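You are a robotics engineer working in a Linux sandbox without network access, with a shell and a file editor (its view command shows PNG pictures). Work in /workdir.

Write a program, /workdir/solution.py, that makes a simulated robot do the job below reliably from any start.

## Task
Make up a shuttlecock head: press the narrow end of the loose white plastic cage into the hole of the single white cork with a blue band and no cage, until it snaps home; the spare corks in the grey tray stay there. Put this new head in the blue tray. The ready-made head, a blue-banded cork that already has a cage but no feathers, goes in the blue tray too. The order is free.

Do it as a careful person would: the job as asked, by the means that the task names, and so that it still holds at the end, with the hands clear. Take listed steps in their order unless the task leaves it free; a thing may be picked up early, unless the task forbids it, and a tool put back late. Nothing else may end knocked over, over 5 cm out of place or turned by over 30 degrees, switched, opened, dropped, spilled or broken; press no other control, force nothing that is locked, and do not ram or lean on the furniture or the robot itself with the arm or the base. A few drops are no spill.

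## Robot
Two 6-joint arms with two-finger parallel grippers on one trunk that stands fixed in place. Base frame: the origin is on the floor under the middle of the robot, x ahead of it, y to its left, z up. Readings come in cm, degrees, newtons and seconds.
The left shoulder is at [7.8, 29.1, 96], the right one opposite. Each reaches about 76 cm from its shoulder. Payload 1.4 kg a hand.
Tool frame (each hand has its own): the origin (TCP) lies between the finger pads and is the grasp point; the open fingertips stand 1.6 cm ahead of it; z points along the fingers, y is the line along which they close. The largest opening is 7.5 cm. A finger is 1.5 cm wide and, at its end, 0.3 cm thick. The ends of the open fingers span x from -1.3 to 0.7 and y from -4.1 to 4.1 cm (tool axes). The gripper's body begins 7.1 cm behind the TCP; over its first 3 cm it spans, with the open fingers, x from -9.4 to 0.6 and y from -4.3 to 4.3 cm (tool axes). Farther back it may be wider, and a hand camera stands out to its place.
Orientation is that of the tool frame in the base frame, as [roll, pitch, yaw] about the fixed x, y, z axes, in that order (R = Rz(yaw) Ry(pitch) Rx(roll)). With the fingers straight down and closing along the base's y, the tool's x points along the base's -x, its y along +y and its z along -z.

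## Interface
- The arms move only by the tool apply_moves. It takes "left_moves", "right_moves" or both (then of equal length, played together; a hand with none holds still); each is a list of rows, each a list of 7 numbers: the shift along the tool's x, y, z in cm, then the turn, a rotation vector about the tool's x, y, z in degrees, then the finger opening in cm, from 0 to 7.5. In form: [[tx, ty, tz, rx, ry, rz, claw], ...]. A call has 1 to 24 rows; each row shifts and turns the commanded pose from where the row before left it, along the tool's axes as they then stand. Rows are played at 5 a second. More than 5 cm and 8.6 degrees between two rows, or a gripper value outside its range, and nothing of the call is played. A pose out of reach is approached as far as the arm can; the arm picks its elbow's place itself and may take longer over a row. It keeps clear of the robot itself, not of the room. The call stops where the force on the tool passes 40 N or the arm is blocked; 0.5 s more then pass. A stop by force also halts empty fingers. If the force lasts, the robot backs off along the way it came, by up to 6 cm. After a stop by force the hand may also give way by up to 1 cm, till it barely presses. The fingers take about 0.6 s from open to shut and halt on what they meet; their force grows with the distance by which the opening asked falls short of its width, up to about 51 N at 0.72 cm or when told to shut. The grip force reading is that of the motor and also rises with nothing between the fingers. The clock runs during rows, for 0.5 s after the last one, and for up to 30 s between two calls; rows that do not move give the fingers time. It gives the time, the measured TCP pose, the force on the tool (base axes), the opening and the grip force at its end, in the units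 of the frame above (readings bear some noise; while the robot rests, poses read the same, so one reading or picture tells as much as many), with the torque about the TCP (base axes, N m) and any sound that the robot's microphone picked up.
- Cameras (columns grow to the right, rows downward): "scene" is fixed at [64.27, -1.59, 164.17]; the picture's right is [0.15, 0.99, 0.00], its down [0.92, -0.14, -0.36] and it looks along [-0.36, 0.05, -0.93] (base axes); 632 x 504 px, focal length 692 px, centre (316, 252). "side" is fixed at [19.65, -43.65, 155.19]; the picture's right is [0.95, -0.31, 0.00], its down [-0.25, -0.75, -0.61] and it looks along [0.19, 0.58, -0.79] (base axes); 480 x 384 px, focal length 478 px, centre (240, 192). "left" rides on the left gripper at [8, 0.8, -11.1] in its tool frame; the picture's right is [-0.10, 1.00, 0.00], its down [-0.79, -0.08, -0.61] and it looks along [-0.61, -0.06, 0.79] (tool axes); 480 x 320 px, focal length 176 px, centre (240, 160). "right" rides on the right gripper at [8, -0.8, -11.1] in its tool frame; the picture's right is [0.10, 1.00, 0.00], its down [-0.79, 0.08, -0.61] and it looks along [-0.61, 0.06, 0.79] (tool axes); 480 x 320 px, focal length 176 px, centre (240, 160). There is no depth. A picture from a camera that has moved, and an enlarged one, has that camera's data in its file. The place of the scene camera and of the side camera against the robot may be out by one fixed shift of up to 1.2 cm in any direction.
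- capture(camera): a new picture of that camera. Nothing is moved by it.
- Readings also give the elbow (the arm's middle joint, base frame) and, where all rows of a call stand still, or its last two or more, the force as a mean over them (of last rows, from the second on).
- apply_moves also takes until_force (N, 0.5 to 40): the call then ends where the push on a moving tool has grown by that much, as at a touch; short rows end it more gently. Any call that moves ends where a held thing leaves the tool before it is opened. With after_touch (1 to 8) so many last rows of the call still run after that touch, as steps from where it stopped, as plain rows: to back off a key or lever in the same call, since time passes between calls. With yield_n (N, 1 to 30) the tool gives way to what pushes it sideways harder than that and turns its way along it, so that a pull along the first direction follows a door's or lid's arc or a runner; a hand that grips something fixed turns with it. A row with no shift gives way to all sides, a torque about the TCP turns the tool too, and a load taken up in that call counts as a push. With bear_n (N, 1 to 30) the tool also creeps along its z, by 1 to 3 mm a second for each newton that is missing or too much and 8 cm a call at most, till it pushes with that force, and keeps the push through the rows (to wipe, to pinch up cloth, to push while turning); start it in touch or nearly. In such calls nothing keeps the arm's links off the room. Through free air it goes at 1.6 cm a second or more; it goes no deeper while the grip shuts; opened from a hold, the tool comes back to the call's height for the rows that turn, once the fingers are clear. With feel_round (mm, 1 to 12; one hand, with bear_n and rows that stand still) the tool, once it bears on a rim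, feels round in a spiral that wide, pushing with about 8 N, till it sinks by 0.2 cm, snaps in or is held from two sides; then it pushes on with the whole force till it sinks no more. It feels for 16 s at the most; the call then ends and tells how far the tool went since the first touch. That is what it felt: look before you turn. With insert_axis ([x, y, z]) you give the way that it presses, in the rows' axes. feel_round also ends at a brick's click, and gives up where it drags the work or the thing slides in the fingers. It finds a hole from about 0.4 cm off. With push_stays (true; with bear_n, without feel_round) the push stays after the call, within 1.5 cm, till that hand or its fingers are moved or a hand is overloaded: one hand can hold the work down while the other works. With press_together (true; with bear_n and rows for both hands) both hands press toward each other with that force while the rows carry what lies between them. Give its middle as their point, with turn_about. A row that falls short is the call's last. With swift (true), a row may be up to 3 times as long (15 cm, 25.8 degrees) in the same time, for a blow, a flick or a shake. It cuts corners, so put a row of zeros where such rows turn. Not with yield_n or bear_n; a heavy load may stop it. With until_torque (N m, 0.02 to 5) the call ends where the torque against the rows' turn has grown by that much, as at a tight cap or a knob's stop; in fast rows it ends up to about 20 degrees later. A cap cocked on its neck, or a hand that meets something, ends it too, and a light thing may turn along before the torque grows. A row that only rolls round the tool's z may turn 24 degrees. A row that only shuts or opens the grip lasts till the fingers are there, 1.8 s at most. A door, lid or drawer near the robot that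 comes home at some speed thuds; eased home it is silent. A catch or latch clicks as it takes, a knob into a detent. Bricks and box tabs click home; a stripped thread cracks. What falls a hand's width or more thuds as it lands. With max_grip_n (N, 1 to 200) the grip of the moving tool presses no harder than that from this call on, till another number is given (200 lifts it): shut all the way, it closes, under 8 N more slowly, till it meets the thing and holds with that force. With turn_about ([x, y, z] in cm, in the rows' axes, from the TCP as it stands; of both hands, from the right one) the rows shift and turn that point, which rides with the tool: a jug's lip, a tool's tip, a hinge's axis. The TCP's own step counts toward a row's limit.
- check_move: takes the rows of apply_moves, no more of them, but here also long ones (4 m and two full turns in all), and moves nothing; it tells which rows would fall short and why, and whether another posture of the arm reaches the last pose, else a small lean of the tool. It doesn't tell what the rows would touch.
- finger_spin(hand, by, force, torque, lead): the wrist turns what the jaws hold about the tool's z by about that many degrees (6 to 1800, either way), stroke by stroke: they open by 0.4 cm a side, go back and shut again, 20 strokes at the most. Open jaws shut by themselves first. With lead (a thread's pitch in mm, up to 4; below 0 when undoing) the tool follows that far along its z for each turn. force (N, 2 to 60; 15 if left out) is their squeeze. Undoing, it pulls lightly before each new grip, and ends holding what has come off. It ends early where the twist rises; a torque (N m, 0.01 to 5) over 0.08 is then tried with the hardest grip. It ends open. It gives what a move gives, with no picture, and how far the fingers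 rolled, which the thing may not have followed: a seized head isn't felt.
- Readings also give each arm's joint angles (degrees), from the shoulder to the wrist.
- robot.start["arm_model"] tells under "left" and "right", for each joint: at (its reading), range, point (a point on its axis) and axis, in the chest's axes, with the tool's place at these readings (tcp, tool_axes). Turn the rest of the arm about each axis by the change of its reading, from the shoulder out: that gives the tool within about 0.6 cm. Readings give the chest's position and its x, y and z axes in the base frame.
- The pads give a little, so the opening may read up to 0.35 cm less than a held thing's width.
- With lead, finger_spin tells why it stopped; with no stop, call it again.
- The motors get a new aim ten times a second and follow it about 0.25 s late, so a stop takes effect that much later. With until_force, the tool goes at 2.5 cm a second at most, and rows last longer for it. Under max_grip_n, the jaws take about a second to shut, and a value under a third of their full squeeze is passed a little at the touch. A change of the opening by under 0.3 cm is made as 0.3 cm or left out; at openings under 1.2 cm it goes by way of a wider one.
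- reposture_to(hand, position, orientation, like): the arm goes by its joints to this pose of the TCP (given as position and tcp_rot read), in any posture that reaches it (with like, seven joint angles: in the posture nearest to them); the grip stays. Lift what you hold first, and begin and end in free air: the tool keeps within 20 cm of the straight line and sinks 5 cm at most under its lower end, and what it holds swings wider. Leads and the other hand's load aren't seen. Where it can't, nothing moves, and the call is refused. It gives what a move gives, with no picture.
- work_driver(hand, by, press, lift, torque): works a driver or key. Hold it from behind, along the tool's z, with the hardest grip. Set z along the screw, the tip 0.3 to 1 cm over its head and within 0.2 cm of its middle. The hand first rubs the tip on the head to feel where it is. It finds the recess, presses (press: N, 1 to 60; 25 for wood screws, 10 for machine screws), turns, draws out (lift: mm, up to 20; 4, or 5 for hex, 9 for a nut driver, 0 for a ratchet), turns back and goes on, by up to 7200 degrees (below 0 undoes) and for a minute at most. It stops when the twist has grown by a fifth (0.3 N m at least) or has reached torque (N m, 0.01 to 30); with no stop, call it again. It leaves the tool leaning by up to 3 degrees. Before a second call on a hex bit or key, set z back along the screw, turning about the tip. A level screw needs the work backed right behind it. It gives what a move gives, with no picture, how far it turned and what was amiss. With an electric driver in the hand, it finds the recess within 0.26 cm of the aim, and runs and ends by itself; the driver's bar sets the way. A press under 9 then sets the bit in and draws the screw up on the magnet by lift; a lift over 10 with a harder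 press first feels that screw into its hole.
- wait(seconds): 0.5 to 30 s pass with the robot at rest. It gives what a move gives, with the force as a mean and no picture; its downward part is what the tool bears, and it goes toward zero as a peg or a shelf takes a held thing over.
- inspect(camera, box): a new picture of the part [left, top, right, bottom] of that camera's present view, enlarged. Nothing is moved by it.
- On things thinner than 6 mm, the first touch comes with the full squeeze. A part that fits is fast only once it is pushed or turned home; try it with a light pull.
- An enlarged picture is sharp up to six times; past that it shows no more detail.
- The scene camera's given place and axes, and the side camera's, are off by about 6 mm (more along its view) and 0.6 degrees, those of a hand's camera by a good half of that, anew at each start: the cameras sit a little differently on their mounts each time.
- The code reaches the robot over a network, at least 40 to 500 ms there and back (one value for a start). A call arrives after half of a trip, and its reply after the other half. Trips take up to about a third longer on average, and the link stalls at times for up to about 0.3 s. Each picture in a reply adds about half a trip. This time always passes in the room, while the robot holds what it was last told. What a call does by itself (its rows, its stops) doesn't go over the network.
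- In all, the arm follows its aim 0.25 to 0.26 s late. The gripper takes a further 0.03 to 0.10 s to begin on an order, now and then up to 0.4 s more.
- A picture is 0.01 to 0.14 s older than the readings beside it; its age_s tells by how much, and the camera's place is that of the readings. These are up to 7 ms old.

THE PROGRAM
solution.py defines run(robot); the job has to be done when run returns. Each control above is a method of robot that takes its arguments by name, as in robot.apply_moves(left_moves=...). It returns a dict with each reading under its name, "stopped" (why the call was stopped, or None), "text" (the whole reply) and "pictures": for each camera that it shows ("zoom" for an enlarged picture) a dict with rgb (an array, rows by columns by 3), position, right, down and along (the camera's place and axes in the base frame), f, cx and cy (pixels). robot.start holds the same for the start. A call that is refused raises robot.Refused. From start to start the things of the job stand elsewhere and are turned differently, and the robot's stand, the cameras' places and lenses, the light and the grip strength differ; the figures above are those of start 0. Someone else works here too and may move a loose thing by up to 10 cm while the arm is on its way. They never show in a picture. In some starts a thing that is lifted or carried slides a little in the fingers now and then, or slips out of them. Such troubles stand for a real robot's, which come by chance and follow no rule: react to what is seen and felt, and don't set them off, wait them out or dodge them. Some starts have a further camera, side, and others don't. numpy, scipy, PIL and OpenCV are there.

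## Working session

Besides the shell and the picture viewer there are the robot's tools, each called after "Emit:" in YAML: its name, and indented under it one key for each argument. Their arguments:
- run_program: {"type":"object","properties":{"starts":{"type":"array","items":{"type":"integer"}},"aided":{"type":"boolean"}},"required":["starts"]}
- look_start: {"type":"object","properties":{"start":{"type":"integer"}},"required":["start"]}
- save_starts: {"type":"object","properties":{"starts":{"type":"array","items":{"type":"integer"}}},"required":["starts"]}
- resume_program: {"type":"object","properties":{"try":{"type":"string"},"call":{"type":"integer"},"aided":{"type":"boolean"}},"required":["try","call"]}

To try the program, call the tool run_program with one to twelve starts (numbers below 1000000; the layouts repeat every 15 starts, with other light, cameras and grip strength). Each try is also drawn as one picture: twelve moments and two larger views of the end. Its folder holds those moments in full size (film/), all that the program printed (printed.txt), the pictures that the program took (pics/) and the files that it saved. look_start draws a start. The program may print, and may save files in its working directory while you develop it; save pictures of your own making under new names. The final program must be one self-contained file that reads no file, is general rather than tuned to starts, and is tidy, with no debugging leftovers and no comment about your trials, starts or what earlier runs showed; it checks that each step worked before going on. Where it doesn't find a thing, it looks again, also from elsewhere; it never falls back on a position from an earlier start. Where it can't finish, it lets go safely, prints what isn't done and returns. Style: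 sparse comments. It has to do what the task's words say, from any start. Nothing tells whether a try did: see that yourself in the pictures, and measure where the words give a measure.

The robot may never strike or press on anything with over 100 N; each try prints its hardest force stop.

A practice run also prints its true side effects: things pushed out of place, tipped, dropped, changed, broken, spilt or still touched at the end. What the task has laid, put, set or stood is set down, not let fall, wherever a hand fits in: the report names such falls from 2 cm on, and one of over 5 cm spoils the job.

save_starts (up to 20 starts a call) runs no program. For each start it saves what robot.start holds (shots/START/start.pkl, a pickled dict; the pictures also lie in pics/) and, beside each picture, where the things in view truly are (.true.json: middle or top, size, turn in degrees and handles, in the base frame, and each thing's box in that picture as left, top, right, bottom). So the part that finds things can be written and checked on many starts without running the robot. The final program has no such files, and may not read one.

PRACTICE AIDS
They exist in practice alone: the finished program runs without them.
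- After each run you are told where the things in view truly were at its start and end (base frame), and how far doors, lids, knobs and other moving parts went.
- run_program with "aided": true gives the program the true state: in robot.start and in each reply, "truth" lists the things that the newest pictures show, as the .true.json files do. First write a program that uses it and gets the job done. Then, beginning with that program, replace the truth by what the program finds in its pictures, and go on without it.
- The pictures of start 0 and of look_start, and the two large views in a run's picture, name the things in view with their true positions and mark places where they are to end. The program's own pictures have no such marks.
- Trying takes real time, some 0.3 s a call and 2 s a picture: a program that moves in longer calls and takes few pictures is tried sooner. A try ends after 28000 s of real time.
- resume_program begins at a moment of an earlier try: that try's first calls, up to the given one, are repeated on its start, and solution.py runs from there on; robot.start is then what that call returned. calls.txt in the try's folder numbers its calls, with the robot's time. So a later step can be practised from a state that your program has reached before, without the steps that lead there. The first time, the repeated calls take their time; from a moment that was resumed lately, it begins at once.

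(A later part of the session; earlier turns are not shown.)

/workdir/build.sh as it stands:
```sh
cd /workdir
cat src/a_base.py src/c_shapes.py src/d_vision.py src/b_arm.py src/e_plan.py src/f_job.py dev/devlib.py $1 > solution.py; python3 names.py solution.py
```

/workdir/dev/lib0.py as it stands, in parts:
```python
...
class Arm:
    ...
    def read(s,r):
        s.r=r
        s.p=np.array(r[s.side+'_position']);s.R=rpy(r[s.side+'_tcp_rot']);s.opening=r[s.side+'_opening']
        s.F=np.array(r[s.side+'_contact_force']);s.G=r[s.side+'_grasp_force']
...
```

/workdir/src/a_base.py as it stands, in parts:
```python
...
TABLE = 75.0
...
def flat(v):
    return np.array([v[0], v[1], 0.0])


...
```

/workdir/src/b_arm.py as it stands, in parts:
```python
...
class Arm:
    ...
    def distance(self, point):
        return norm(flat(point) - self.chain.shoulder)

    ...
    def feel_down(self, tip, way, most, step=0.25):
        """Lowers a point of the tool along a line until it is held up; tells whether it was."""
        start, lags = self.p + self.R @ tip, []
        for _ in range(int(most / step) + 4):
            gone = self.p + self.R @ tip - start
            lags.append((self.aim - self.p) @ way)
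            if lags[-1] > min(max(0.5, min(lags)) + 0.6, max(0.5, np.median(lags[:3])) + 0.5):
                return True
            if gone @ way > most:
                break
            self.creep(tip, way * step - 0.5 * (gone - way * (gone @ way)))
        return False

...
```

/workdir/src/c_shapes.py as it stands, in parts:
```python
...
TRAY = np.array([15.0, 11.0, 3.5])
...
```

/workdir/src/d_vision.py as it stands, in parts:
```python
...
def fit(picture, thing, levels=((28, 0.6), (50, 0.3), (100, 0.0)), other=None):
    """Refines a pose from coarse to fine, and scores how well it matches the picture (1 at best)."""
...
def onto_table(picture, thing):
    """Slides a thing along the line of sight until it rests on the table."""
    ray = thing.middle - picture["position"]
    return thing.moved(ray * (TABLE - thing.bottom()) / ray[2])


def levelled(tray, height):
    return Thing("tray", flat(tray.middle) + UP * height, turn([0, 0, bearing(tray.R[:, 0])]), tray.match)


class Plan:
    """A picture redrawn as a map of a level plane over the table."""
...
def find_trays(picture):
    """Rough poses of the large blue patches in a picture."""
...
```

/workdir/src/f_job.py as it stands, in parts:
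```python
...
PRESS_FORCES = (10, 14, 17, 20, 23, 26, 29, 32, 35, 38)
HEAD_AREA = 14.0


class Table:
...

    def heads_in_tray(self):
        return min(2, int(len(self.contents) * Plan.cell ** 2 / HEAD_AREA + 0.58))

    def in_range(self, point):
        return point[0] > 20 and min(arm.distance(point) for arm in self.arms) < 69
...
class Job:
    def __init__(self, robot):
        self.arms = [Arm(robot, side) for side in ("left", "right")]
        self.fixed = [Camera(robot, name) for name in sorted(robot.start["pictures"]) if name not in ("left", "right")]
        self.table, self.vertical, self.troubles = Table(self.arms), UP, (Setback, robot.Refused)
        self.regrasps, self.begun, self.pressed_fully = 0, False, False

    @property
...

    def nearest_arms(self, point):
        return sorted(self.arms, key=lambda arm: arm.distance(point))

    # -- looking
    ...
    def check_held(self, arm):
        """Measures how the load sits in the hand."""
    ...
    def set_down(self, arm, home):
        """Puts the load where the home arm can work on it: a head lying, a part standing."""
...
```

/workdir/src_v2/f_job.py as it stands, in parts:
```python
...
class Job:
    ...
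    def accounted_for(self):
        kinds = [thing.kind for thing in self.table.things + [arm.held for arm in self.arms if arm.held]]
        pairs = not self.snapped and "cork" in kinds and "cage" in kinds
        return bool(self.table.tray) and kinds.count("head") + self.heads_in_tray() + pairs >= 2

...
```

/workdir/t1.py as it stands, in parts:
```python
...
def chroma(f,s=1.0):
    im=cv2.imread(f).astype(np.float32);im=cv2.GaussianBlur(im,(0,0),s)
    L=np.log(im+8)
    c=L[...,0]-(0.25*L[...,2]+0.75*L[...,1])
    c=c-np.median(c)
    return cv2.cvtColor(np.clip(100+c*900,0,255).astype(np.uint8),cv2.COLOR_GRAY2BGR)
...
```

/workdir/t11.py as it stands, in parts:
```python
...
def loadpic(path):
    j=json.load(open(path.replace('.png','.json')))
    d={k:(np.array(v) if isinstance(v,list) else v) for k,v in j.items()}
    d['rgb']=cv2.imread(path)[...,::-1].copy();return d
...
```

```bash
cd /workdir && sed -n 291,560p src/f_job.py; cat dev/devlib.py; cat show.sh; cat pics.py; cat ends.py; cat t11.py
```

```text
        away = np.sign((tray.p - arm.chain.shoulder) @ tray.R[:, 0])
        spots = [(tray.p + tray.R @ [u, v, 0.3], 0.0 if posts else 0.7 * max(0, 2.4 - abs(u)) - 0.05 * u * away)
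                 for u in np.arange(-4, 4.1, 0.8) for v in np.arange(-2, 2.1, 1.0)]
        return best_placing(arm, spots, posts, tray=tray)

    def deliver(self, arm):
        """Lays the held head in the tray, or on the table for the arm that is nearer to it."""
        nearer = self.nearest_arms(self.table.tray.p)[0]
        tray = self.table.tray.moved(UP * (arm.level - TABLE))
        plan = self.tray_placing(arm, tray)
        log('  tray plan', plan and (plan[0], turn_of(plan[1] @ FINGERS_DOWN), plan[2])) #DEV
        if not plan or plan[2] < 1.0 and nearer is not arm:
            return self.set_down(arm, nearer)
        p, R, _ = plan
        self.carry(arm, p, R, TRAY[2] + 1.0)
        for _ in range(3):
            seen = fit(arm.camera.whole(), tray, ((30, 3), (60, 1.5)), arm.load)
            log('  tray by hand', seen, 'shift', seen.p - tray.p) #DEV
            if seen.match < SURE["tray"]:
                raise Setback("the tray is not where it was")
            shift, tray = levelled(seen, seen.p[2]).p - tray.p, levelled(seen, seen.p[2])
            p = p + shift
            if arm.chain.margin(p, R) < 3:
                plan = self.tray_placing(arm, tray)
                if not plan:
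                    return self.set_down(arm, nearer)
                p, R, _ = plan
            elif norm(shift) < 1.0:
                break
            arm.travel(p + UP * (TRAY[2] + 1.0), R, tray.p[2] + TRAY[2] + 1.3)
        self.lower(arm, p, R)
        self.ease_off(arm)
        self.release(arm, "tray")

    def fetch(self, head):
        nearest = self.nearest_arms(head.p)[0]
        for arm in self.nearest_arms(self.table.tray.p):
            for steepest in (15, 40) if arm is nearest else (15,):
                if self.pick(arm, head, range(-steepest, steepest + 1, 5), lambda R: angle(R[:, 2], -UP) / 20):
                    return
        raise Setback("the head is out of reach")

    # -- the new head

    def press_pose(self, arm, cork):
        """A clear pose of the hand over the cork, near enough for the arm to be steady."""
        for aside in (0, -20, 20, -40, 40) if cork.upright and 27 < arm.distance(cork.p) < 44.5 else ():
            R = hand_pose(bearing(cork.p - arm.chain.shoulder) + aside, PRESS_LEAN)
            p = flat(cork.p) + UP * (TABLE + CORK + RING) - R @ [PAD, 0, 0.2]
            if arm.chain.margin(p, R) > 10 and clearance(hand_points(4.0) @ R.T + p - UP * TABLE, self.table.posts(cork)) > 0.5:
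                return R
        return None

    def well_held(self, arm):
        x, _, z = arm.held.at(RING)
        lean = np.degrees(np.arctan2(-arm.held.axis[0], -arm.held.axis[2]))
        slack = 1 + 0.3 * self.regrasps
        return abs(x - PAD) < 0.55 * slack and abs(z) < 0.7 * slack and abs(arm.held.axis[1]) < 0.08 * slack and abs(lean - 12) < 10 * slack

    def line_up(self, arm, cork):
        """Brings the peg to just above the hole, watching both in the same picture; gives the cork's pose."""
        up = cork.axis
        for step in range(16):
            picture = arm.camera.close_up((arm.load.at(1.0) + cork.p) / 2, 3.6 + norm(arm.load.p - cork.p) / 3)
            cage = fit(picture, arm.load, FINE)
            if cage.match < 0.7 or angle(cage.axis, arm.load.axis) > 4:
                raise Setback("the cage has moved in the hand")
            arm.held = cage.seen_from(arm.p, arm.R)
            cork = fit(picture, cork, FINE, cage)
            if cork.match < 0.7 or angle(cork.axis, up) > 8:
                raise Setback("the cork has moved")
            tip = cage.at(-PEG)
            gap = (tip - cork.p) @ up
            if gap > 1.2:
                up = unit(up + cork.axis)
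            aside, twist = cork.p + up * gap - tip, turn_of(swing(cage.axis, up))
            log('  line', f'gap {gap:.2f}', 'aside', aside, 'twist', twist, f'm {cage.match:.2f} {cork.match:.2f}') #DEV
            if gap < 0.5 and norm(aside) < 0.07 + 0.005 * step:
                return Thing("cork", cork.p, swing(cork.axis, up) @ cork.R)
            drop = np.clip(gap - 0.33, -0.5, 0.5 if gap > 1 else 0.25)
            if gap > 1.2 or norm(twist) > 3:
                arm.nudge(aside - up * drop - np.cross(np.radians(twist), tip - arm.p), twist)
            else:
                arm.creep(arm.held.at(-PEG), 0.8 * aside - up * drop)
        raise Setback("the peg does not come over the hole")

    def seat(self, arm, cork):
        """Feels the peg into the hole under a light load; tells whether it went in."""
        tip, way, stuck = arm.held.at(-PEG), -cork.axis, 0
        for _ in range(18):
            gone = arm.load.at(-PEG) - cork.p
            depth, force = gone @ way, arm.pushing(tip, way)
            aside = gone - way * depth
            log('  seat', f'depth {depth:.2f} force {force:.1f} aside', aside) #DEV
            if self.snapped or depth > 0.27 and force > 3.0 and norm(aside) < 0.35:
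                return True
            if norm(aside) > 0.8 or depth > 1.0:
                break
            stuck += force > 2.6
            probe = 0.12 * heading(130 * stuck) * (stuck > 2)
            shift = 0.8 * (probe - aside) + way * (0.2 if force < 3.3 else -0.1 if force > 4.5 else 0)
            arm.creep(tip, shift - 0.07 * unit(flat(arm.p) - arm.chain.shoulder) * (2 < force < 3.3))
        return False

    def in_line(self, arm):
        """Whether the cork sits square under the held cage, and that stands upright."""
        picture = arm.camera.close_up(arm.load.at(0.3), 4.0)
        cage = fit(picture, arm.load.taken_for("cage"), FINE)
        cork = fit(picture, cage.taken_for("cork").moved(-0.12 * cage.axis), FINE, cage)
        log('  in line', cage.seen_from(arm.p, arm.R), 'cork', cork.seen_from(cage.p, cage.R), 'tilt', angle(cage.axis, self.vertical)) #DEV
        if cage.match > 0.7:
            arm.held = cage.seen_from(arm.p, arm.R).taken_for(arm.held.kind)
        square = angle(cork.axis, cage.axis) < 6 and norm(cork.p - cage.p) < 0.35
        return min(cage.match, cork.match) > 0.6 and square and angle(cage.axis, self.vertical) < 9

    def press(self, arm):
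        """Short pushes along the cage, each harder than the last, until it snaps."""
        self.pressed_fully = False
        for force in PRESS_FORCES:
            if self.snapped or not self.in_line(arm):
                break
            arm.push(arm.held.at(-CORK), -arm.load.axis, (force, force, 4))
            log('  pushed', force, 'snap', self.snapped) #DEV
        else:
            self.pressed_fully = True
        arm.push(arm.held.at(-CORK), -arm.load.axis, (0,), step=0.7)

    def lift_off(self, arm):
        """Raises the cage, and sees whether the cork comes along."""
        arm.nudge(arm.p + 2.6 * self.vertical - arm.aim, step=0.6)
        head = fit(arm.camera.close_up(arm.load.at(0.5), 5.0), arm.load.taken_for("head"), FINE)
        joined = head.match > 0.75 and norm(head.p - arm.load.p) < 0.5
        log('  lift off', head.seen_from(arm.p, arm.R), joined) #DEV
        arm.held = arm.held.taken_for("head" if joined or self.snapped else "cage")
        return arm.held.kind == "head"

    def assemble(self, arm, cork, R):
        """Presses the held cage into the cork."""
        self.begun = True
        R = swing(R @ arm.held.axis, self.vertical) @ R
        beyond = flat(cork.p - 2.0 * R[:, 0])  # from there the cage does not hide the cork
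        self.carry(arm, beyond + UP * (arm.level + CORK) - R @ arm.held.at(-PEG), R, 3.5)
        self.check_held(arm)
        if not self.well_held(arm):
            raise Setback("the cage has slid in the fingers")
        seen = cork
        for _ in range(4):
            seen = self.closer_look(arm, seen)
            if not seen.upright or norm(flat(seen.p - cork.p)) > 5:
                raise Setback("the cork has moved")
            self.vertical = seen.axis
            R = swing(arm.load.axis, seen.axis) @ arm.R
            arm.nudge(seen.at(2.2) - R @ arm.held.at(-PEG) - arm.p, turn_of(R @ arm.R.T), step=0.8)
            if self.seat(arm, self.line_up(arm, seen)):
                self.press(arm)
            if self.lift_off(arm):
                return self.table.forget(cork)
        raise Setback("the cage does not go into the cork")

    def bring(self, thing, home):
        """Stands a part that lies or stands badly where the home arm can work on it."""
        def leaning(R):
            return max(angle(R[:, 2], -UP), angle(R[:, 2], -thing.axis) * (thing.tilt < 120)) / 10

        for arm in self.nearest_arms(thing.p):
            if self.pick(arm, thing, range(-40, 45, 5), leaning):
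                return self.set_down(arm, home)
        raise Setback(f"the {thing.kind} is out of reach")

    def make_head(self, cork, cage):
        home = self.nearest_arms((cork.p + cage.p) / 2)[0]
        if self.press_pose(home, cork) is None:
            self.bring(cork, home)
        elif not (cage.upright and self.pick(home, cage, [PRESS_LEAN])):
            self.bring(cage, home)

    # -- the whole

    def go_on_with(self, arm):
        """Takes a held thing to where it belongs."""
        cork = first(self.table.found("cork"))
        if arm.held.kind == "cage" and cork:
            R = self.press_pose(arm, cork)
            if R is not None and self.well_held(arm):
                self.assemble(arm, cork, R)
            else:
                self.regrasps += R is not None
        if arm.held.kind == "head" and self.begun and not self.pressed_home and self.table.heads_in_tray():
            self.stand_on_table(arm, True, lambda spot: 0.6 * abs(arm.distance(spot) - 37) + 0.08 * norm(spot - arm.p))
            self.press(arm)
            self.lift_off(arm)
            if not self.pressed_home:
                raise Setback("the cage does not snap home")
        if arm.held.kind == "head" and self.table.tray:
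            self.deliver(arm)
        else:
            self.set_down(arm, arm)

    def step(self):
        """Looks, and does the next thing; tells whether the job is done."""
        self.survey()
        log('SURVEY', *self.table.things, self.table.tray, 'area', len(self.table.contents) / 16) #DEV
        head, cork, cage = (first(self.table.found(kind)) for kind in ("head", "cork", "cage"))
        if not any(arm.held for arm in self.arms):
            if not self.table.tray:
                raise Setback("the blue tray was not found")
            if head:
                self.fetch(head)
            elif self.pressed_home and self.table.heads_in_tray() == 2:
                return True
            elif cork and cage and not self.snapped:
                self.make_head(cork, cage)
            else:
                raise Setback("a part was not found")
        for arm in self.arms:
            if arm.held:
                self.go_on_with(arm)
        return False

    def recover(self):
        """Eases off whatever a hand was doing."""
        for arm in self.arms:
            if arm.opening < 1.0:
                arm.held = None
            if not arm.held and arm.claw == 0:
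                arm.play([], claw=round(min(7.5, max(arm.opening + SPARE, 4.0)), 2), hold=3)
            if arm.held:
                arm.follow([(arm.p, arm.R)])
                arm.nudge(UP * max(0, arm.level + 4 - arm.load.bottom()), step=0.7)
                self.check_held(arm)


    def give_up(self):
        """Sets down what is still held, clears the hands and tells what is left undone."""
        for arm in self.arms:
            for action in (self.recover, lambda: arm.held and self.set_down(arm, arm), lambda: arm.held and self.release(arm, "table"), lambda: self.park(arm)):
                with suppress(*self.troubles):
                    action()
        if not self.pressed_home:
            print("Not done: the cage is not pressed home into the cork.")
        print(f"Not done: {self.table.heads_in_tray()} of the 2 heads were last seen in the blue tray.")


def run(robot):
    job, upset = Job(robot), False
    for _ in range(14):
        try:
            if upset:
                job.recover()
            upset = False
            if job.step():
                print("Both heads lie in the blue tray.")
                finish(job) #DEV
                return
        except job.troubles as trouble:
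            print(f"Looking again, as {trouble}.")
            log("SETBACK", trouble) #DEV
            upset = True
            if repeated(trouble): break #DEV
    job.give_up()
    finish(job) #DEV
import pickle, time
np.set_printoptions(precision=2,suppress=True,linewidth=200)
OUT=open('log.txt','w');CLOCK=[0];LAST=['']
def fmt(t):
    if isinstance(t,Thing):
        return f"<{t.kind} {t.middle} t{angle(t.axis,UP):.0f} y{bearing(t.axis if t.kind!='tray' else t.R[:,0]):.0f} m{t.match:.2f}>"
    return f'{t:.2f}' if isinstance(t,float) else str(t)
def log(*a): print(*map(fmt,a),file=OUT,flush=True)
def log_move(s,r):
    CLOCK[0]=r['time']
    extra=[l for l in r['text'].split('\n') if not l.startswith(('left_','right_','chest','time')) and 'joints allow' not in l]
    log(f"    [{r['time']:.1f}] {s.side[0]} p{s.p} lag{s.p-s.aim} Fz{r[s.side+'_contact_force'][2]} o{s.opening} {r['stopped'] or ''} {extra or ''}")
def log_truth(r,names=('blue-banded cork','stalk frame','head cork')):
    log('      pic')
    s='; '.join(f"{t['name'][:4]} {t['centre']} y{t['yaw']:.0f} t{t['tilt']}" for t in r.get('truth',[]) if t['name'] in names)
    if s and s!=LAST[0]:log('      truth:',s)
    LAST[0]=s or LAST[0]
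def finish(job): print('END in tray',job.table.heads_in_tray(),'area',len(job.table.contents)/16,'snapped',job.snapped,'t',CLOCK[0],'cpu',round(time.process_time()))
def proj(p,X):
    d=np.asarray(X,float)-p['position']
    z=d@p['along']
    return np.stack([p['cx']+p['f']*(d@p['right'])/z,p['cy']+p['f']*(d@p['down'])/z],-1)
def things(r,name): return [t for t in r.get('truth',[]) if t['name']==name]
SAID=[]
def repeated(t):
    SAID.append(str(t));return SAID.count(str(t))>3
# show.sh runs/NNN_startK : the log without plain moves and repeated truth
grep -v '^    \[.* o[0-9.]*  $' $1/log.txt | grep -v '^      truth\|^      pic' | cut -c1-${2:-170}
"""pics.py run regex [n]: pictures taken just before the log lines that match"""
import sys,re,glob
from mont import mont
run=sys.argv[1];files=sorted(f for f in glob.glob(run+'/pics/*.png') if not f.split('/')[-1].startswith('000'))
k=0;out=[]
for l in open(run+'/log.txt'):
    if l.startswith('      pic'):k+=1
    elif re.search(sys.argv[2],l):out.append(files[k-1]);print(files[k-1][-14:],l.strip()[:120])
mont(out[:int(sys.argv[3]) if len(sys.argv)>3 else 9],'v/m.png',3,480)
"""ends.py runs...: the tray in the last scene picture of each run"""
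import sys;args=sys.argv[1:];sys.argv=sys.argv[:1]
exec(open('/workdir/t11.py').read().split("if __name__")[0])
tiles=[]
for run in args:
    pic=loadpic(sorted(glob.glob(f'/workdir/{run}/pics/*_scene.png'),key=lambda f:int(f.split('/')[-1].split('_')[0]))[-1])
    tr=sorted([fit(pic,t,((40,2),(70,1))) for t in find_trays(pic)],key=lambda t:-t.match)
    t=levelled(onto_table(pic,tr[0]),TABLE);c=tray_contents(pic,t)
    k=int(11*pic['f']/norm(t.middle-pic['position']))
    u,v=proj(pic,t.middle).astype(int);im=np.pad(pic['rgb'],((k,k),(k,k),(0,0)))[v:v+2*k,u:u+2*k].copy()
    im=cv2.resize(im,(300,300),interpolation=cv2.INTER_CUBIC)
    cv2.putText(im,f'{run[5:]} {len(c)/16:.1f}',(3,15),0,.5,(255,255,0));tiles.append(im)
while len(tiles)%4:tiles.append(0*tiles[0])
cv2.imwrite('ends.png',np.vstack([np.hstack(tiles[i:i+4]) for i in range(0,len(tiles),4)])[...,::-1])
import sys,os,pickle,json,glob
os.chdir('/workdir/v');exec(open('/workdir/solution.py').read())
def loadpic(path):
    j=json.load(open(path.replace('.png','.json')))
    d={k:(np.array(v) if isinstance(v,list) else v) for k,v in j.items()}
    d['rgb']=cv2.imread(path)[...,::-1].copy();return d
if __name__=='__main__':
  tiles=[]
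  for path in sys.argv[1:]:
    pic=loadpic('/workdir/'+path)
    tr=sorted([fit(pic,t,((40,2),(70,1))) for t in find_trays(pic)],key=lambda t:-t.match)
    print(path,*map(fmt,tr))
    t=levelled(onto_table(pic,tr[0]),TABLE);c=tray_contents(pic,t)
    u,v=proj(pic,t.middle).astype(int);im=np.pad(pic['rgb'],((80,80),(80,80),(0,0)))[v:v+160,u:u+160].copy()
    im=cv2.resize(im,None,fx=2,fy=2)
    for q in proj(pic,t.p+c@t.R.T+1.6*UP) if len(c) else []:cv2.circle(im,tuple(((q-(u-80,v-80))*2).astype(int)),0,(255,0,0))
    for z in (0,3.5):
        cs=np.array([[a*7.5,b*5.5,z] for a,b in((1,1),(1,-1),(-1,-1),(-1,1))])@t.R.T+t.p
        cv2.polylines(im,[((proj(pic,cs)-(u-80,v-80))*2).astype(np.int32)],True,(0,255,0))
    cv2.putText(im,f'{t.match:.2f} {len(c)/16:.1f}',(3,15),0,.5,(255,255,0));tiles.append(im)
  while len(tiles)%4:tiles.append(0*tiles[0])
  cv2.imwrite('trays.png',np.vstack([np.hstack(tiles[i:i+4]) for i in range(0,len(tiles),4)])[...,::-1])
```

```bash
cd /workdir && ls runs | tail -30 && ls runs/022_start14/pics | grep scene; grep SURVEY runs/022_start*/log.txt | sed 's/<cork.*tray/ tray/; s/<head.*tray/ tray/; s/<cage.*tray/ tray/' | cut -c1-140
```

```text
011_start13
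011_start4
011_start8
012_start0
013_start0
013_start3
014_start3
014_start8
015_start0
015_start3
016_start0
017_start0
018_start0
018_start3
019_start3
020_start3
020_start6
020_start8
021_start1
021_start2
021_start4
021_start5
021_start6
021_start8
022_start14
022_start2
022_start4
022_start6
022_start7
022_start9
000_scene.json
000_scene.png
006_scene.json
006_scene.png
062_scene.json
062_scene.png
116_scene.json
116_scene.png
174_scene.json
174_scene.png
298_scene.json
298_scene.png
346_scene.json
346_scene.png
395_scene.json
395_scene.png
443_scene.json
443_scene.png
runs/022_start14/log.txt:SURVEY  tray [ 47.21 -23.57  77.  ] t0 y132 m0.96> area 0.00
runs/022_start14/log.txt:SURVEY  tray [ 47.2  -23.57  77.  ] t0 y132 m0.96> area 0.00
runs/022_start14/log.txt:SURVEY  tray [ 46.56 -23.25  77.  ] t0 y133 m0.96> area 10.94
runs/022_start14/log.txt:SURVEY  tray [ 46.57 -23.25  77.  ] t0 y133 m0.96> area 10.88
runs/022_start14/log.txt:SURVEY <tray [ 46.62 -23.31  77.  ] t0 y133 m0.96> area 19.25
runs/022_start14/log.txt:SURVEY <tray [ 46.61 -23.31  77.  ] t0 y133 m0.96> area 19.06
runs/022_start14/log.txt:SURVEY <tray [ 46.61 -23.31  77.  ] t0 y133 m0.96> area 19.06
runs/022_start14/log.txt:SURVEY <tray [ 46.62 -23.32  77.  ] t0 y133 m0.96> area 18.81
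runs/022_start2/log.txt:SURVEY  tray [ 38.83 -11.85  77.  ] t0 y148 m0.96> area 0.00
runs/022_start2/log.txt:SURVEY  tray [ 38.66 -11.69  77.  ] t0 y148 m0.97> area 11.94
runs/022_start2/log.txt:SURVEY <tray [ 38.66 -11.7   77.  ] t0 y148 m0.97> area 24.31
runs/022_start4/log.txt:SURVEY  tray [ 39.86 -19.56  77.  ] t0 y118 m0.97> area 0.00
runs/022_start4/log.txt:SURVEY  tray [ 39.87 -19.55  77.  ] t0 y118 m0.97> area 12.88
runs/022_start4/log.txt:SURVEY  tray [ 39.86 -19.56  77.  ] t0 y118 m0.97> area 12.94
runs/022_start4/log.txt:SURVEY  tray [ 39.86 -19.56  77.  ] t0 y118 m0.97> area 13.00
runs/022_start4/log.txt:SURVEY <tray [ 40.28 -19.5   77.  ] t0 y118 m0.97> area 25.06
runs/022_start6/log.txt:SURVEY  tray [ 55.01 -26.8   77.  ] t0 y173 m0.97> area 0.00
runs/022_start6/log.txt:SURVEY  tray [ 55.02 -26.8   77.  ] t0 y173 m0.97> area 0.00
runs/022_start6/log.txt:SURVEY  tray [ 55.01 -26.8   77.  ] t0 y173 m0.97> area 17.31
runs/022_start6/log.txt:SURVEY  tray [ 55.01 -26.8   77.  ] t0 y173 m0.97> area 17.38
runs/022_start6/log.txt:SURVEY  tray [ 55.01 -26.8   77.  ] t0 y173 m0.97> area 17.19
runs/022_start6/log.txt:SURVEY  tray [ 55.01 -26.8   77.  ] t0 y173 m0.97> area 17.25
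runs/022_start6/log.txt:SURVEY  tray [ 55.01 -26.8   77.  ] t0 y173 m0.97> area 17.25
runs/022_start6/log.txt:SURVEY <tray [ 55.02 -26.8   77.  ] t0 y173 m0.97> area 32.06
runs/022_start7/log.txt:SURVEY  tray [ 32.82 -22.32  77.  ] t0 y12 m0.96> area 0.00
runs/022_start7/log.txt:SURVEY  tray [ 32.82 -22.32  77.  ] t0 y12 m0.96> area 0.00
runs/022_start7/log.txt:SURVEY  tray [ 32.82 -22.31  77.  ] t0 y12 m0.96> area 16.81
runs/022_start7/log.txt:SURVEY  tray [ 32.82 -22.31  77.  ] t0 y12 m0.96> area 16.81
runs/022_start7/log.txt:SURVEY <tray [ 32.84 -22.33  77.  ] t0 y12 m0.96> area 30.56
runs/022_start9/log.txt:SURVEY  tray [ 45.38 -14.91  77.  ] t0 y161 m0.97> area 0.00
runs/022_start9/log.txt:SURVEY  tray [ 45.38 -14.89  77.  ] t0 y161 m0.97> area 15.81
runs/022_start9/log.txt:SURVEY  tray [ 45.39 -14.89  77.  ] t0 y161 m0.97> area 15.75
runs/022_start9/log.txt:SURVEY <tray [ 45.39 -14.9   77.  ] t0 y161 m0.97> area 25.75
```

```bash
cd /workdir && cat > t20.py <<'EOF'
import sys;sys.argv=sys.argv[:1]
exec(open('/workdir/t11.py').read().split("if __name__")[0])
for run in sorted(glob.glob('/workdir/runs/02[012]_*')):
    out=[];last=None
    for f in sorted(glob.glob(run+'/pics/*_scene.png'),key=lambda f:int(f.split('/')[-1].split('_')[0]))[1:]:
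        pic=loadpic(f)
        tr=sorted([fit(pic,t,((40,2),(70,1))) for t in find_trays(pic)],key=lambda t:-t.match)
        if not tr:continue
        t=levelled(onto_table(pic,tr[0]),TABLE)
        plan=Plan(pic,t.p[2]+1.6)
        v,u=np.indices((plan.n,plan.n))
        cells=(np.stack([plan.corner[0]+plan.cell*u,plan.corner[1]+plan.cell*v,0*u],-1)-flat(t.p))@t.R
        ins=(np.abs(cells[...,:2])<TRAY[:2]/2-1.0).all(-1)
        L,C=plan.light[ins],plan.chroma[ins]
        a0=((L>0.55)&(C<0.3)).sum()/16
        c0=np.median(C);l0=np.median(L)
        a1=((L>1.05*l0)&(C<0.6*c0)).sum()/16
        a2=(np.clip(1-C/c0-0.15,0,1)*(L>0.9*l0)).sum()/16
        a3=((L>0.9*l0)&(C<0.5*c0)).sum()/16
        s=f'{a0:.0f}/{a1:.0f}/{a2:.0f}/{a3:.0f}'
        if s!=last:out.append(s)
        last=s
    print(run[14:],f'c0 {c0:.2f} l0 {l0:.2f}',' '.join(out))
EOF
python3 t20.py
```

```text
020_start3 c0 0.32 l0 0.29 0/0/0/0 15/16/8/14 25/27/14/22
020_start6 c0 0.51 l0 0.49 0/0/0/0 16/16/9/14 14/12/6/10 16/16/9/14 14/12/6/10 16/16/9/14 13/12/6/9 16/16/9/14 14/12/6/10 16/16/9/14
020_start8 c0 0.40 l0 0.34 0/0/0/0 15/16/9/14 14/16/9/14
021_start1 c0 0.34 l0 0.38 0/0/0/0 16/17/9/14 32/25/12/18
021_start2 c0 0.32 l0 0.32 0/0/0/0 13/15/8/13 16/17/9/15 13/16/9/14 26/26/13/20
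021_start4 c0 0.38 l0 0.26 0/0/0/0 14/16/8/14 14/16/8/13 14/16/8/14
021_start5 c0 0.40 l0 0.47 0/0/0/0 15/14/7/10 14/14/7/10 15/14/7/10 28/25/13/20
021_start6 c0 0.43 l0 0.51 0/0/0/0 17/17/9/14 33/29/15/24
021_start8 c0 0.37 l0 0.32 0/0/0/0 15/16/9/14 27/29/15/25
022_start14 c0 0.39 l0 0.39 0/0/0/0 11/10/5/8 19/19/10/16 19/19/10/17 19/19/10/16 19/18/10/16
022_start2 c0 0.32 l0 0.34 0/0/0/0 12/16/8/14 24/24/12/19
022_start4 c0 0.32 l0 0.28 0/0/0/0 13/14/8/12 13/14/7/12 25/29/15/23
022_start6 c0 0.44 l0 0.47 0/0/0/0 17/17/9/15 32/29/15/23
022_start7 c0 0.34 l0 0.47 0/0/1/0 17/16/8/13 31/22/11/16
022_start9 c0 0.29 l0 0.34 0/0/0/0 16/16/8/14 16/16/8/13 26/23/12/18
```

```bash
cd /workdir && python3 - <<'EOF'
import re
p='src/f_job.py';s=open(p).read()
s=s.replace('''HEAD_AREA = 14.0
''','')
s=s.replace('''    def heads_in_tray(self):
        return min(2, int(len(self.contents) * Plan.cell ** 2 / HEAD_AREA + 0.58))

''','')
s=s.replace('''        self.regrasps, self.begun, self.pressed_fully = 0, False, False
''','''        self.regrasps, self.begun, self.pressed_fully, self.head_area = 0, False, False, None
''')
s=s.replace('''    def nearest_arms(self, point):
        return sorted(self.arms, key=lambda arm: arm.distance(point))
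''','''    def nearest_arms(self, *things):
        middle = np.mean([thing.p for thing in things], 0)
        return sorted(self.arms, key=lambda arm: arm.distance(middle))

    def heads_in_tray(self):
        """Told by the white area in the tray; that of the first head is the measure for the second."""
        area = len(self.table.contents) * Plan.cell ** 2
        if area < 5:
            return 0
        self.head_area = self.head_area or min(area, 17)
        return 2 if area > 1.35 * self.head_area else 1
''')
s=s.replace('self.table.heads_in_tray()','self.heads_in_tray()')
s=s.replace('self.nearest_arms(self.table.tray.p)','self.nearest_arms(self.table.tray)').replace('self.nearest_arms(head.p)','self.nearest_arms(head)').replace('self.nearest_arms(thing.p)','self.nearest_arms(thing)').replace('self.nearest_arms((cork.p + cage.p) / 2)','self.nearest_arms(cork, cage)')
s=s.replace('''        else:
            self.set_down(arm, arm)

    def step''','''        else:
            self.set_down(arm, self.nearest_arms(arm.load, *self.table.things)[0])

    def step''')
s=s.replace('for _ in range(14):\n        try','for _ in range(25):\n        try')
s=s.replace('''                self.check_held(arm)


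    def give_up''','''                self.check_held(arm)

    def give_up''')
open(p,'w').write(s)
p='src/b_arm.py';s=open(p).read()
s=s.replace('for _ in range(int(most / step) + 4):','for _ in range(int(2 * most / step)):')
open(p,'w').write(s)
p='dev/devlib.py';s=open(p).read()
s=s.replace('job.table.heads_in_tray()','job.heads_in_tray()')
open(p,'w').write(s)
EOF
grep -n "nearest_arms\|heads_in_tray" src/*.py; bash build.sh
```

```text
src/f_job.py:90:    def nearest_arms(self, *things):
src/f_job.py:94:    def heads_in_tray(self):
src/f_job.py:121:        return bool(self.table.tray) and kinds.count("head") + self.heads_in_tray() + pairs >= 2
src/f_job.py:303:        nearer = self.nearest_arms(self.table.tray)[0]
src/f_job.py:331:        nearest = self.nearest_arms(head)[0]
src/f_job.py:332:        for arm in self.nearest_arms(self.table.tray):
src/f_job.py:460:        for arm in self.nearest_arms(thing):
src/f_job.py:466:        home = self.nearest_arms(cork, cage)[0]
src/f_job.py:483:        if arm.held.kind == "head" and self.begun and not self.pressed_home and self.heads_in_tray():
src/f_job.py:492:            self.set_down(arm, self.nearest_arms(arm.load, *self.table.things)[0])
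src/f_job.py:504:            elif self.pressed_home and self.heads_in_tray() == 2:
src/f_job.py:535:        print(f"Not done: {self.heads_in_tray()} of the 2 heads were last seen in the blue tray.")
undefined: []
```

Emit:
run_program:
  starts: [10,11,12,13,115,223]
  aided: true

```text
start 10: the program ran to its end; ended at 154 s after 131 calls; force stops 0; side effects: none; picture: runs/023_start10/film.png
truly, at the start (base frame, cm): blue-banded cork middle [46.5, 14.4, 76.1], turned 74.0 degrees; heads tray middle [37.9, -13.5, 76.7], turned 116.0 degrees; head cork middle [57.3, 16.1, 76.3], turned 84.0 degrees; stalk frame middle [45.0, 20.0, 77.0], turned -90.0 degrees; clear tape roll middle [57.7, -0.1, 75.7], turned -90.0 degrees; feather middle [61.9, -17.0, 75.2], turned -98.0 degrees; stalk frame middle [57.6, 18.7, 76.6], turned 84.0 degrees; feather middle [63.5, -16.7, 75.3], turned -85.0 degrees; bare cork middle [64.4, 4.6, 76.3], turned -90.0 degrees; feather middle [46.6, 48.0, 76.1], turned -140.0 degrees; feather middle [47.6, 48.1, 76.2], turned -145.0 degrees; feather middle [45.9, 48.3, 75.2], turned -170.0 degrees
truly, at the end (base frame, cm): blue-banded cork middle [37.8, -12.6, 76.7], turned 106.0 degrees; heads tray middle [37.8, -13.4, 76.7], turned 116.0 degrees; head cork middle [39.0, -17.7, 76.7], turned 40.0 degrees; feather middle [46.6, 48.0, 76.1], turned -140.0 degrees; feather middle [44.0, 52.5, 76.1], turned -122.0 degrees; feather middle [45.9, 48.3, 75.2], turned -170.0 degrees; feather middle [47.6, 48.1, 76.2], turned -145.0 degrees; feather middle [46.2, 50.0, 75.2], turned -172.0 degrees; feather middle [45.3, 51.6, 75.3], turned -170.0 degrees; feather middle [46.9, 51.4, 76.8], turned 175.0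 degrees; feather middle [44.7, 52.7, 75.3], turned -168.0 degrees; feather middle [47.7, 49.9, 76.0], turned 165.0 degrees; feather middle [47.3, 50.5, 76.2], turned 126.0 degrees; feather middle [46.9, 53.2, 76.7], turned 157.0 degrees; feather middle [44.4, 54.6, 75.2], turned -174.0 degrees; feather middle [49.3, 51.5, 76.9], turned -175.0 degrees
Both heads lie in the blue tray.
END in tray 2 area 21.0 snapped True t 152.2 cpu 29

start 11: the program ran to its end; ended at 211 s after 143 calls; force stops 0; side effects: none; picture: runs/023_start11/film.png
truly, at the start (base frame, cm): blue-banded cork middle [37.9, 0.7, 76.1], turned 84.0 degrees; heads tray middle [40.8, -12.3, 76.7], turned -180.0 degrees; head cork middle [57.3, 16.1, 76.3], turned 84.0 degrees; stalk frame middle [45.0, 20.0, 77.0], turned -90.0 degrees; stalk frame middle [57.6, 18.7, 76.6], turned 84.0 degrees; clear tape roll middle [57.7, -0.1, 75.7], turned -90.0 degrees; feather middle [46.6, 48.0, 76.1], turned -140.0 degrees; black-banded cork middle [65.4, 10.1, 76.2], turned -31.0 degrees; feather middle [47.6, 48.1, 76.2], turned -145.0 degrees; bare cork middle [64.4, 4.6, 76.3], turned -90.0 degrees; feather middle [45.9, 48.3, 75.2], turned -170.0 degrees; cork band middle [66.1, 9.6, 76.4], turned -31.0 degrees; feather middle [46.2, 50.0, 75.2], turned -172.0 degrees; feather middle [50.0, 48.8, 75.9], turned 173.0 degrees; feather middle [44.0, 52.5, 76.1], turned -122.0 degrees; feather middle [47.7, 49.9, 76.0], turned 165.0 degrees
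truly, at the end (base frame, cm): blue-banded cork middle [45.4, -12.4, 76.7], turned 170.0 degrees; heads tray middle [40.8, -12.2, 76.7], turned -180.0 degrees; head cork middle [37.5, -14.6, 76.7], turned 18.0 degrees; feather middle [46.6, 48.0, 76.1], turned -140.0 degrees; feather middle [44.0, 52.5, 76.1], turned -122.0 degrees; feather middle [45.9, 48.3, 75.2], turned -170.0 degrees; feather middle [47.6, 48.1, 76.2], turned -145.0 degrees; feather middle [46.2, 50.0, 75.2], turned -172.0 degrees; feather middle [45.3, 51.6, 75.3], turned -170.0 degrees; feather middle [46.9, 51.4, 76.8], turned 175.0 degrees; feather middle [44.7, 52.7, 75.3], turned -168.0 degrees; feather middle [47.7, 49.9, 76.0], turned 165.0 degrees; feather middle [47.3, 50.5, 76.2], turned 126.0 degrees; feather middle [46.9, 53.2, 76.7], turned 157.0 degrees; feather middle [44.4, 54.6, 75.2], turned -174.0 degrees; feather middle [49.3, 51.5, 76.9], turned -175.0 degrees
Looking again, as the cage has slid in the fingers.
Both heads lie in the blue tray.
END in tray 2 area 23.25 snapped True t 205.8 cpu 37

start 12: the program ran to its end; ended at 175 s after 122 calls; force stops 0; side effects: none; picture: runs/023_start12/film.png
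truly, at the start (base frame, cm): blue-banded cork middle [37.4, 6.2, 76.1], turned 110.0 degrees; heads tray middle [37.3, -26.3, 76.7], turned 47.0 degrees; head cork middle [57.3, 11.1, 76.3], turned 84.0 degrees; stalk frame middle [45.0, 15.0, 77.0], turned -90.0 degrees; stalk frame middle [57.6, 13.7, 76.6], turned 84.0 degrees; clear tape roll middle [57.7, -5.2, 75.7], turned -90.0 degrees; feather middle [46.7, 43.0, 76.1], turned -140.0 degrees; feather middle [61.9, -22.0, 75.2], turned -98.0 degrees; bare cork middle [64.4, -0.5, 76.3], turned -90.0 degrees; feather middle [47.7, 43.1, 76.2], turned -145.0 degrees; feather middle [46.0, 43.3, 75.2], turned -170.0 degrees; black-banded cork middle [65.4, 5.1, 76.2], turned -31.0 degrees; feather middle [63.5, -21.7, 75.3], turned -85.0 degrees; cork band middle [66.1, 4.6, 76.4], turned -31.0 degrees; feather middle [46.2, 45.0, 75.2], turned -172.0 degrees; feather middle [50.0, 43.8, 75.9], turned 173.0 degrees
truly, at the end (base frame, cm): blue-banded cork middle [34.7, -28.9, 76.7], turned 46.0 degrees; heads tray middle [37.3, -26.3, 76.7], turned 47.0 degrees; head cork middle [39.1, -24.4, 76.7], turned -9.0 degrees; feather middle [44.1, 47.5, 76.1], turned -122.0 degrees; stalk frame middle [33.4, -26.6, 77.1], turned -147.0 degrees; feather middle [44.7, 47.7, 75.3], turned -168.0 degrees; feather middle [46.7, 43.0, 76.1], turned -140.0 degrees; feather middle [46.9, 46.4, 76.8], turned 175.0 degrees; feather middle [45.3, 46.6, 75.3], turned -170.0 degrees; feather middle [46.0, 43.3, 75.2], turned -170.0 degrees; feather middle [46.2, 45.0, 75.2], turned -172.0 degrees; feather middle [44.4, 49.6, 75.2], turned -174.0 degrees; feather middle [46.9, 48.2, 76.7], turned 157.0 degrees; feather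 middle [47.7, 43.1, 76.2], turned -145.0 degrees; stalk frame middle [39.7, -26.9, 77.1], turned -9.0 degrees; feather middle [47.3, 45.5, 76.2], turned 126.0 degrees
Both heads lie in the blue tray.
END in tray 2 area 24.8125 snapped True t 172.7 cpu 29

start 13: the program ran to its end; ended at 174 s after 135 calls; force stops 0; side effects: none; picture: runs/023_start13/film.png
truly, at the start (base frame, cm): blue-banded cork middle [33.8, 1.3, 76.1], turned 96.0 degrees; heads tray middle [37.2, -11.3, 76.7], turned 9.0 degrees; head cork middle [57.3, 16.1, 76.3], turned 84.0 degrees; stalk frame middle [45.0, 20.0, 77.0], turned -90.0 degrees; stalk frame middle [57.6, 18.7, 76.6], turned 84.0 degrees; feather middle [46.6, 48.0, 76.1], turned -140.0 degrees; feather middle [47.6, 48.1, 76.2], turned -145.0 degrees; feather middle [45.9, 48.3, 75.2], turned -170.0 degrees; feather middle [46.2, 50.0, 75.2], turned -172.0 degrees; feather middle [50.0, 48.8, 75.9], turned 173.0 degrees; feather middle [44.0, 52.5, 76.1], turned -122.0 degrees; feather middle [47.7, 49.9, 76.0], turned 165.0 degrees; clear tape roll middle [57.7, -0.1, 75.7], turned -90.0 degrees; feather middle [45.3, 51.6, 75.3], turned -170.0 degrees; feather middle [46.9, 51.4, 76.8], turned 175.0 degrees; feather middle [47.3, 50.5, 76.2], turned 126.0 degrees
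truly, at the end (base frame, cm): blue-banded cork middle [41.5, -11.3, 76.7], turned -153.0 degrees; heads tray middle [37.2, -11.4, 76.7], turned 9.0 degrees; head cork middle [33.8, -13.1, 76.7], turned -62.0 degrees; feather middle [46.6, 48.0, 76.1], turned -140.0 degrees; feather middle [44.0, 52.5, 76.1], turned -122.0 degrees; feather middle [45.9, 48.3, 75.2], turned -170.0 degrees; feather middle [47.6, 48.1, 76.2], turned -145.0 degrees; feather middle [46.2, 50.0, 75.2], turned -172.0 degrees; feather middle [45.3, 51.6, 75.3], turned -170.0 degrees; feather middle [46.9, 51.4, 76.8], turned 175.0 degrees; feather middle [44.7, 52.7, 75.3], turned -168.0 degrees; feather middle [47.7, 49.9, 76.0], turned 165.0 degrees; feather middle [47.3, 50.5, 76.2], turned 126.0 degrees; feather middle [46.9, 53.2, 76.7], turned 157.0 degrees; feather middle [44.4, 54.6, 75.2], turned -174.0 degrees; feather middle [49.3, 51.5, 76.9], turned -175.0 degrees
Both heads lie in the blue tray.
END in tray 2 area 33.25 snapped True t 170.6 cpu 30

start 115: the program ran to its end; ended at 197 s after 133 calls; force stops 0; side effects: none; picture: runs/023_start115/film.png
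truly, at the start (base frame, cm): blue-banded cork middle [46.5, 14.4, 76.1], turned 74.0 degrees; heads tray middle [37.9, -13.5, 76.7], turned 116.0 degrees; head cork middle [57.3, 16.1, 76.3], turned 84.0 degrees; stalk frame middle [45.0, 20.0, 77.0], turned -90.0 degrees; stalk frame middle [57.6, 18.7, 76.6], turned 84.0 degrees; clear tape roll middle [57.7, -0.1, 75.7], turned -90.0 degrees; feather middle [46.6, 48.0, 76.1], turned -140.0 degrees; feather middle [47.6, 48.1, 76.2], turned -145.0 degrees; feather middle [45.9, 48.3, 75.2], turned -170.0 degrees; black-banded cork middle [65.4, 10.1, 76.2], turned -31.0 degrees; bare cork middle [64.4, 4.6, 76.3], turned -90.0 degrees; cork band middle [66.1, 9.6, 76.4], turned -31.0 degrees; feather middle [61.9, -17.0, 75.2], turned -98.0 degrees; feather middle [46.2, 50.0, 75.2], turned -172.0 degrees; feather middle [44.0, 52.5, 76.1], turned -122.0 degrees; feather middle [50.0, 48.8, 75.9], turned 173.0 degrees
truly, at the end (base frame, cm): blue-banded cork middle [37.0, -11.4, 76.7], turned 89.0 degrees; heads tray middle [37.9, -13.5, 76.7], turned 116.0 degrees; head cork middle [37.7, -17.5, 76.7], turned 85.0 degrees; feather middle [46.6, 48.0, 76.1], turned -140.0 degrees; feather middle [44.0, 52.5, 76.1], turned -122.0 degrees; feather middle [45.9, 48.3, 75.2], turned -170.0 degrees; feather middle [47.6, 48.1, 76.2], turned -145.0 degrees; feather middle [46.2, 50.0, 75.2], turned -172.0 degrees; feather middle [45.3, 51.6, 75.3], turned -170.0 degrees; feather middle [47.7, 49.9, 76.0], turned 165.0 degrees; feather middle [50.0, 48.8, 75.9], turned 173.0 degrees; feather middle [49.5, 48.5, 75.4], turned 108.0 degrees; stalk frame middle [39.8, -15.9, 77.1], turned 85.0 degrees; stalk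 frame middle [39.6, -11.0, 77.2], turned -83.0 degrees; feather middle [61.9, -17.0, 75.2], turned -98.0 degrees
Both heads lie in the blue tray.
END in tray 2 area 25.3125 snapped True t 193.7 cpu 31

start 223: the program ran to its end; ended at 172 s after 137 calls; force stops 0; side effects: none; picture: runs/023_start223/film.png
truly, at the start (base frame, cm): blue-banded cork middle [33.8, 1.3, 76.1], turned 96.0 degrees; heads tray middle [37.2, -11.3, 76.7], turned 9.0 degrees; head cork middle [57.3, 16.1, 76.3], turned 84.0 degrees; stalk frame middle [45.0, 20.0, 77.0], turned -90.0 degrees; stalk frame middle [57.6, 18.7, 76.6], turned 84.0 degrees; clear tape roll middle [57.7, -0.1, 75.7], turned -90.0 degrees; feather middle [46.6, 48.0, 76.1], turned -140.0 degrees; feather middle [61.9, -17.0, 75.2], turned -98.0 degrees; feather middle [47.6, 48.1, 76.2], turned -145.0 degrees; feather middle [45.9, 48.3, 75.2], turned -170.0 degrees; black-banded cork middle [65.4, 10.1, 76.2], turned -31.0 degrees; feather middle [63.5, -16.7, 75.3], turned -85.0 degrees; feather middle [46.2, 50.0, 75.2], turned -172.0 degrees; bare cork middle [64.4, 4.6, 76.3], turned -90.0 degrees; cork band middle [66.1, 9.6, 76.4], turned -31.0 degrees
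truly, at the end (base frame, cm): blue-banded cork middle [41.3, -11.6, 76.7], turned -165.0 degrees; heads tray middle [37.2, -11.3, 76.7], turned 9.0 degrees; head cork middle [34.5, -15.4, 76.7], turned 21.0 degrees; feather middle [46.6, 48.0, 76.1], turned -140.0 degrees; feather middle [44.0, 52.5, 76.1], turned -122.0 degrees; feather middle [45.9, 48.3, 75.2], turned -170.0 degrees; feather middle [44.4, 54.6, 75.2], turned -174.0 degrees; feather middle [49.3, 51.5, 76.9], turned -175.0 degrees; feather middle [45.6, 55.0, 76.2], turned 153.0 degrees; feather middle [45.0, 57.5, 75.2], turned 167.0 degrees; stalk frame middle [34.1, -12.9, 77.1], turned 21.0 degrees; stalk frame middle [39.7, -9.5, 77.1], turned -119.0 degrees; feather middle [61.9, -17.0, 75.2], turned -98.0 degrees
Both heads lie in the blue tray.
END in tray 2 area 34.9375 snapped True t 170.0 cpu 43
```

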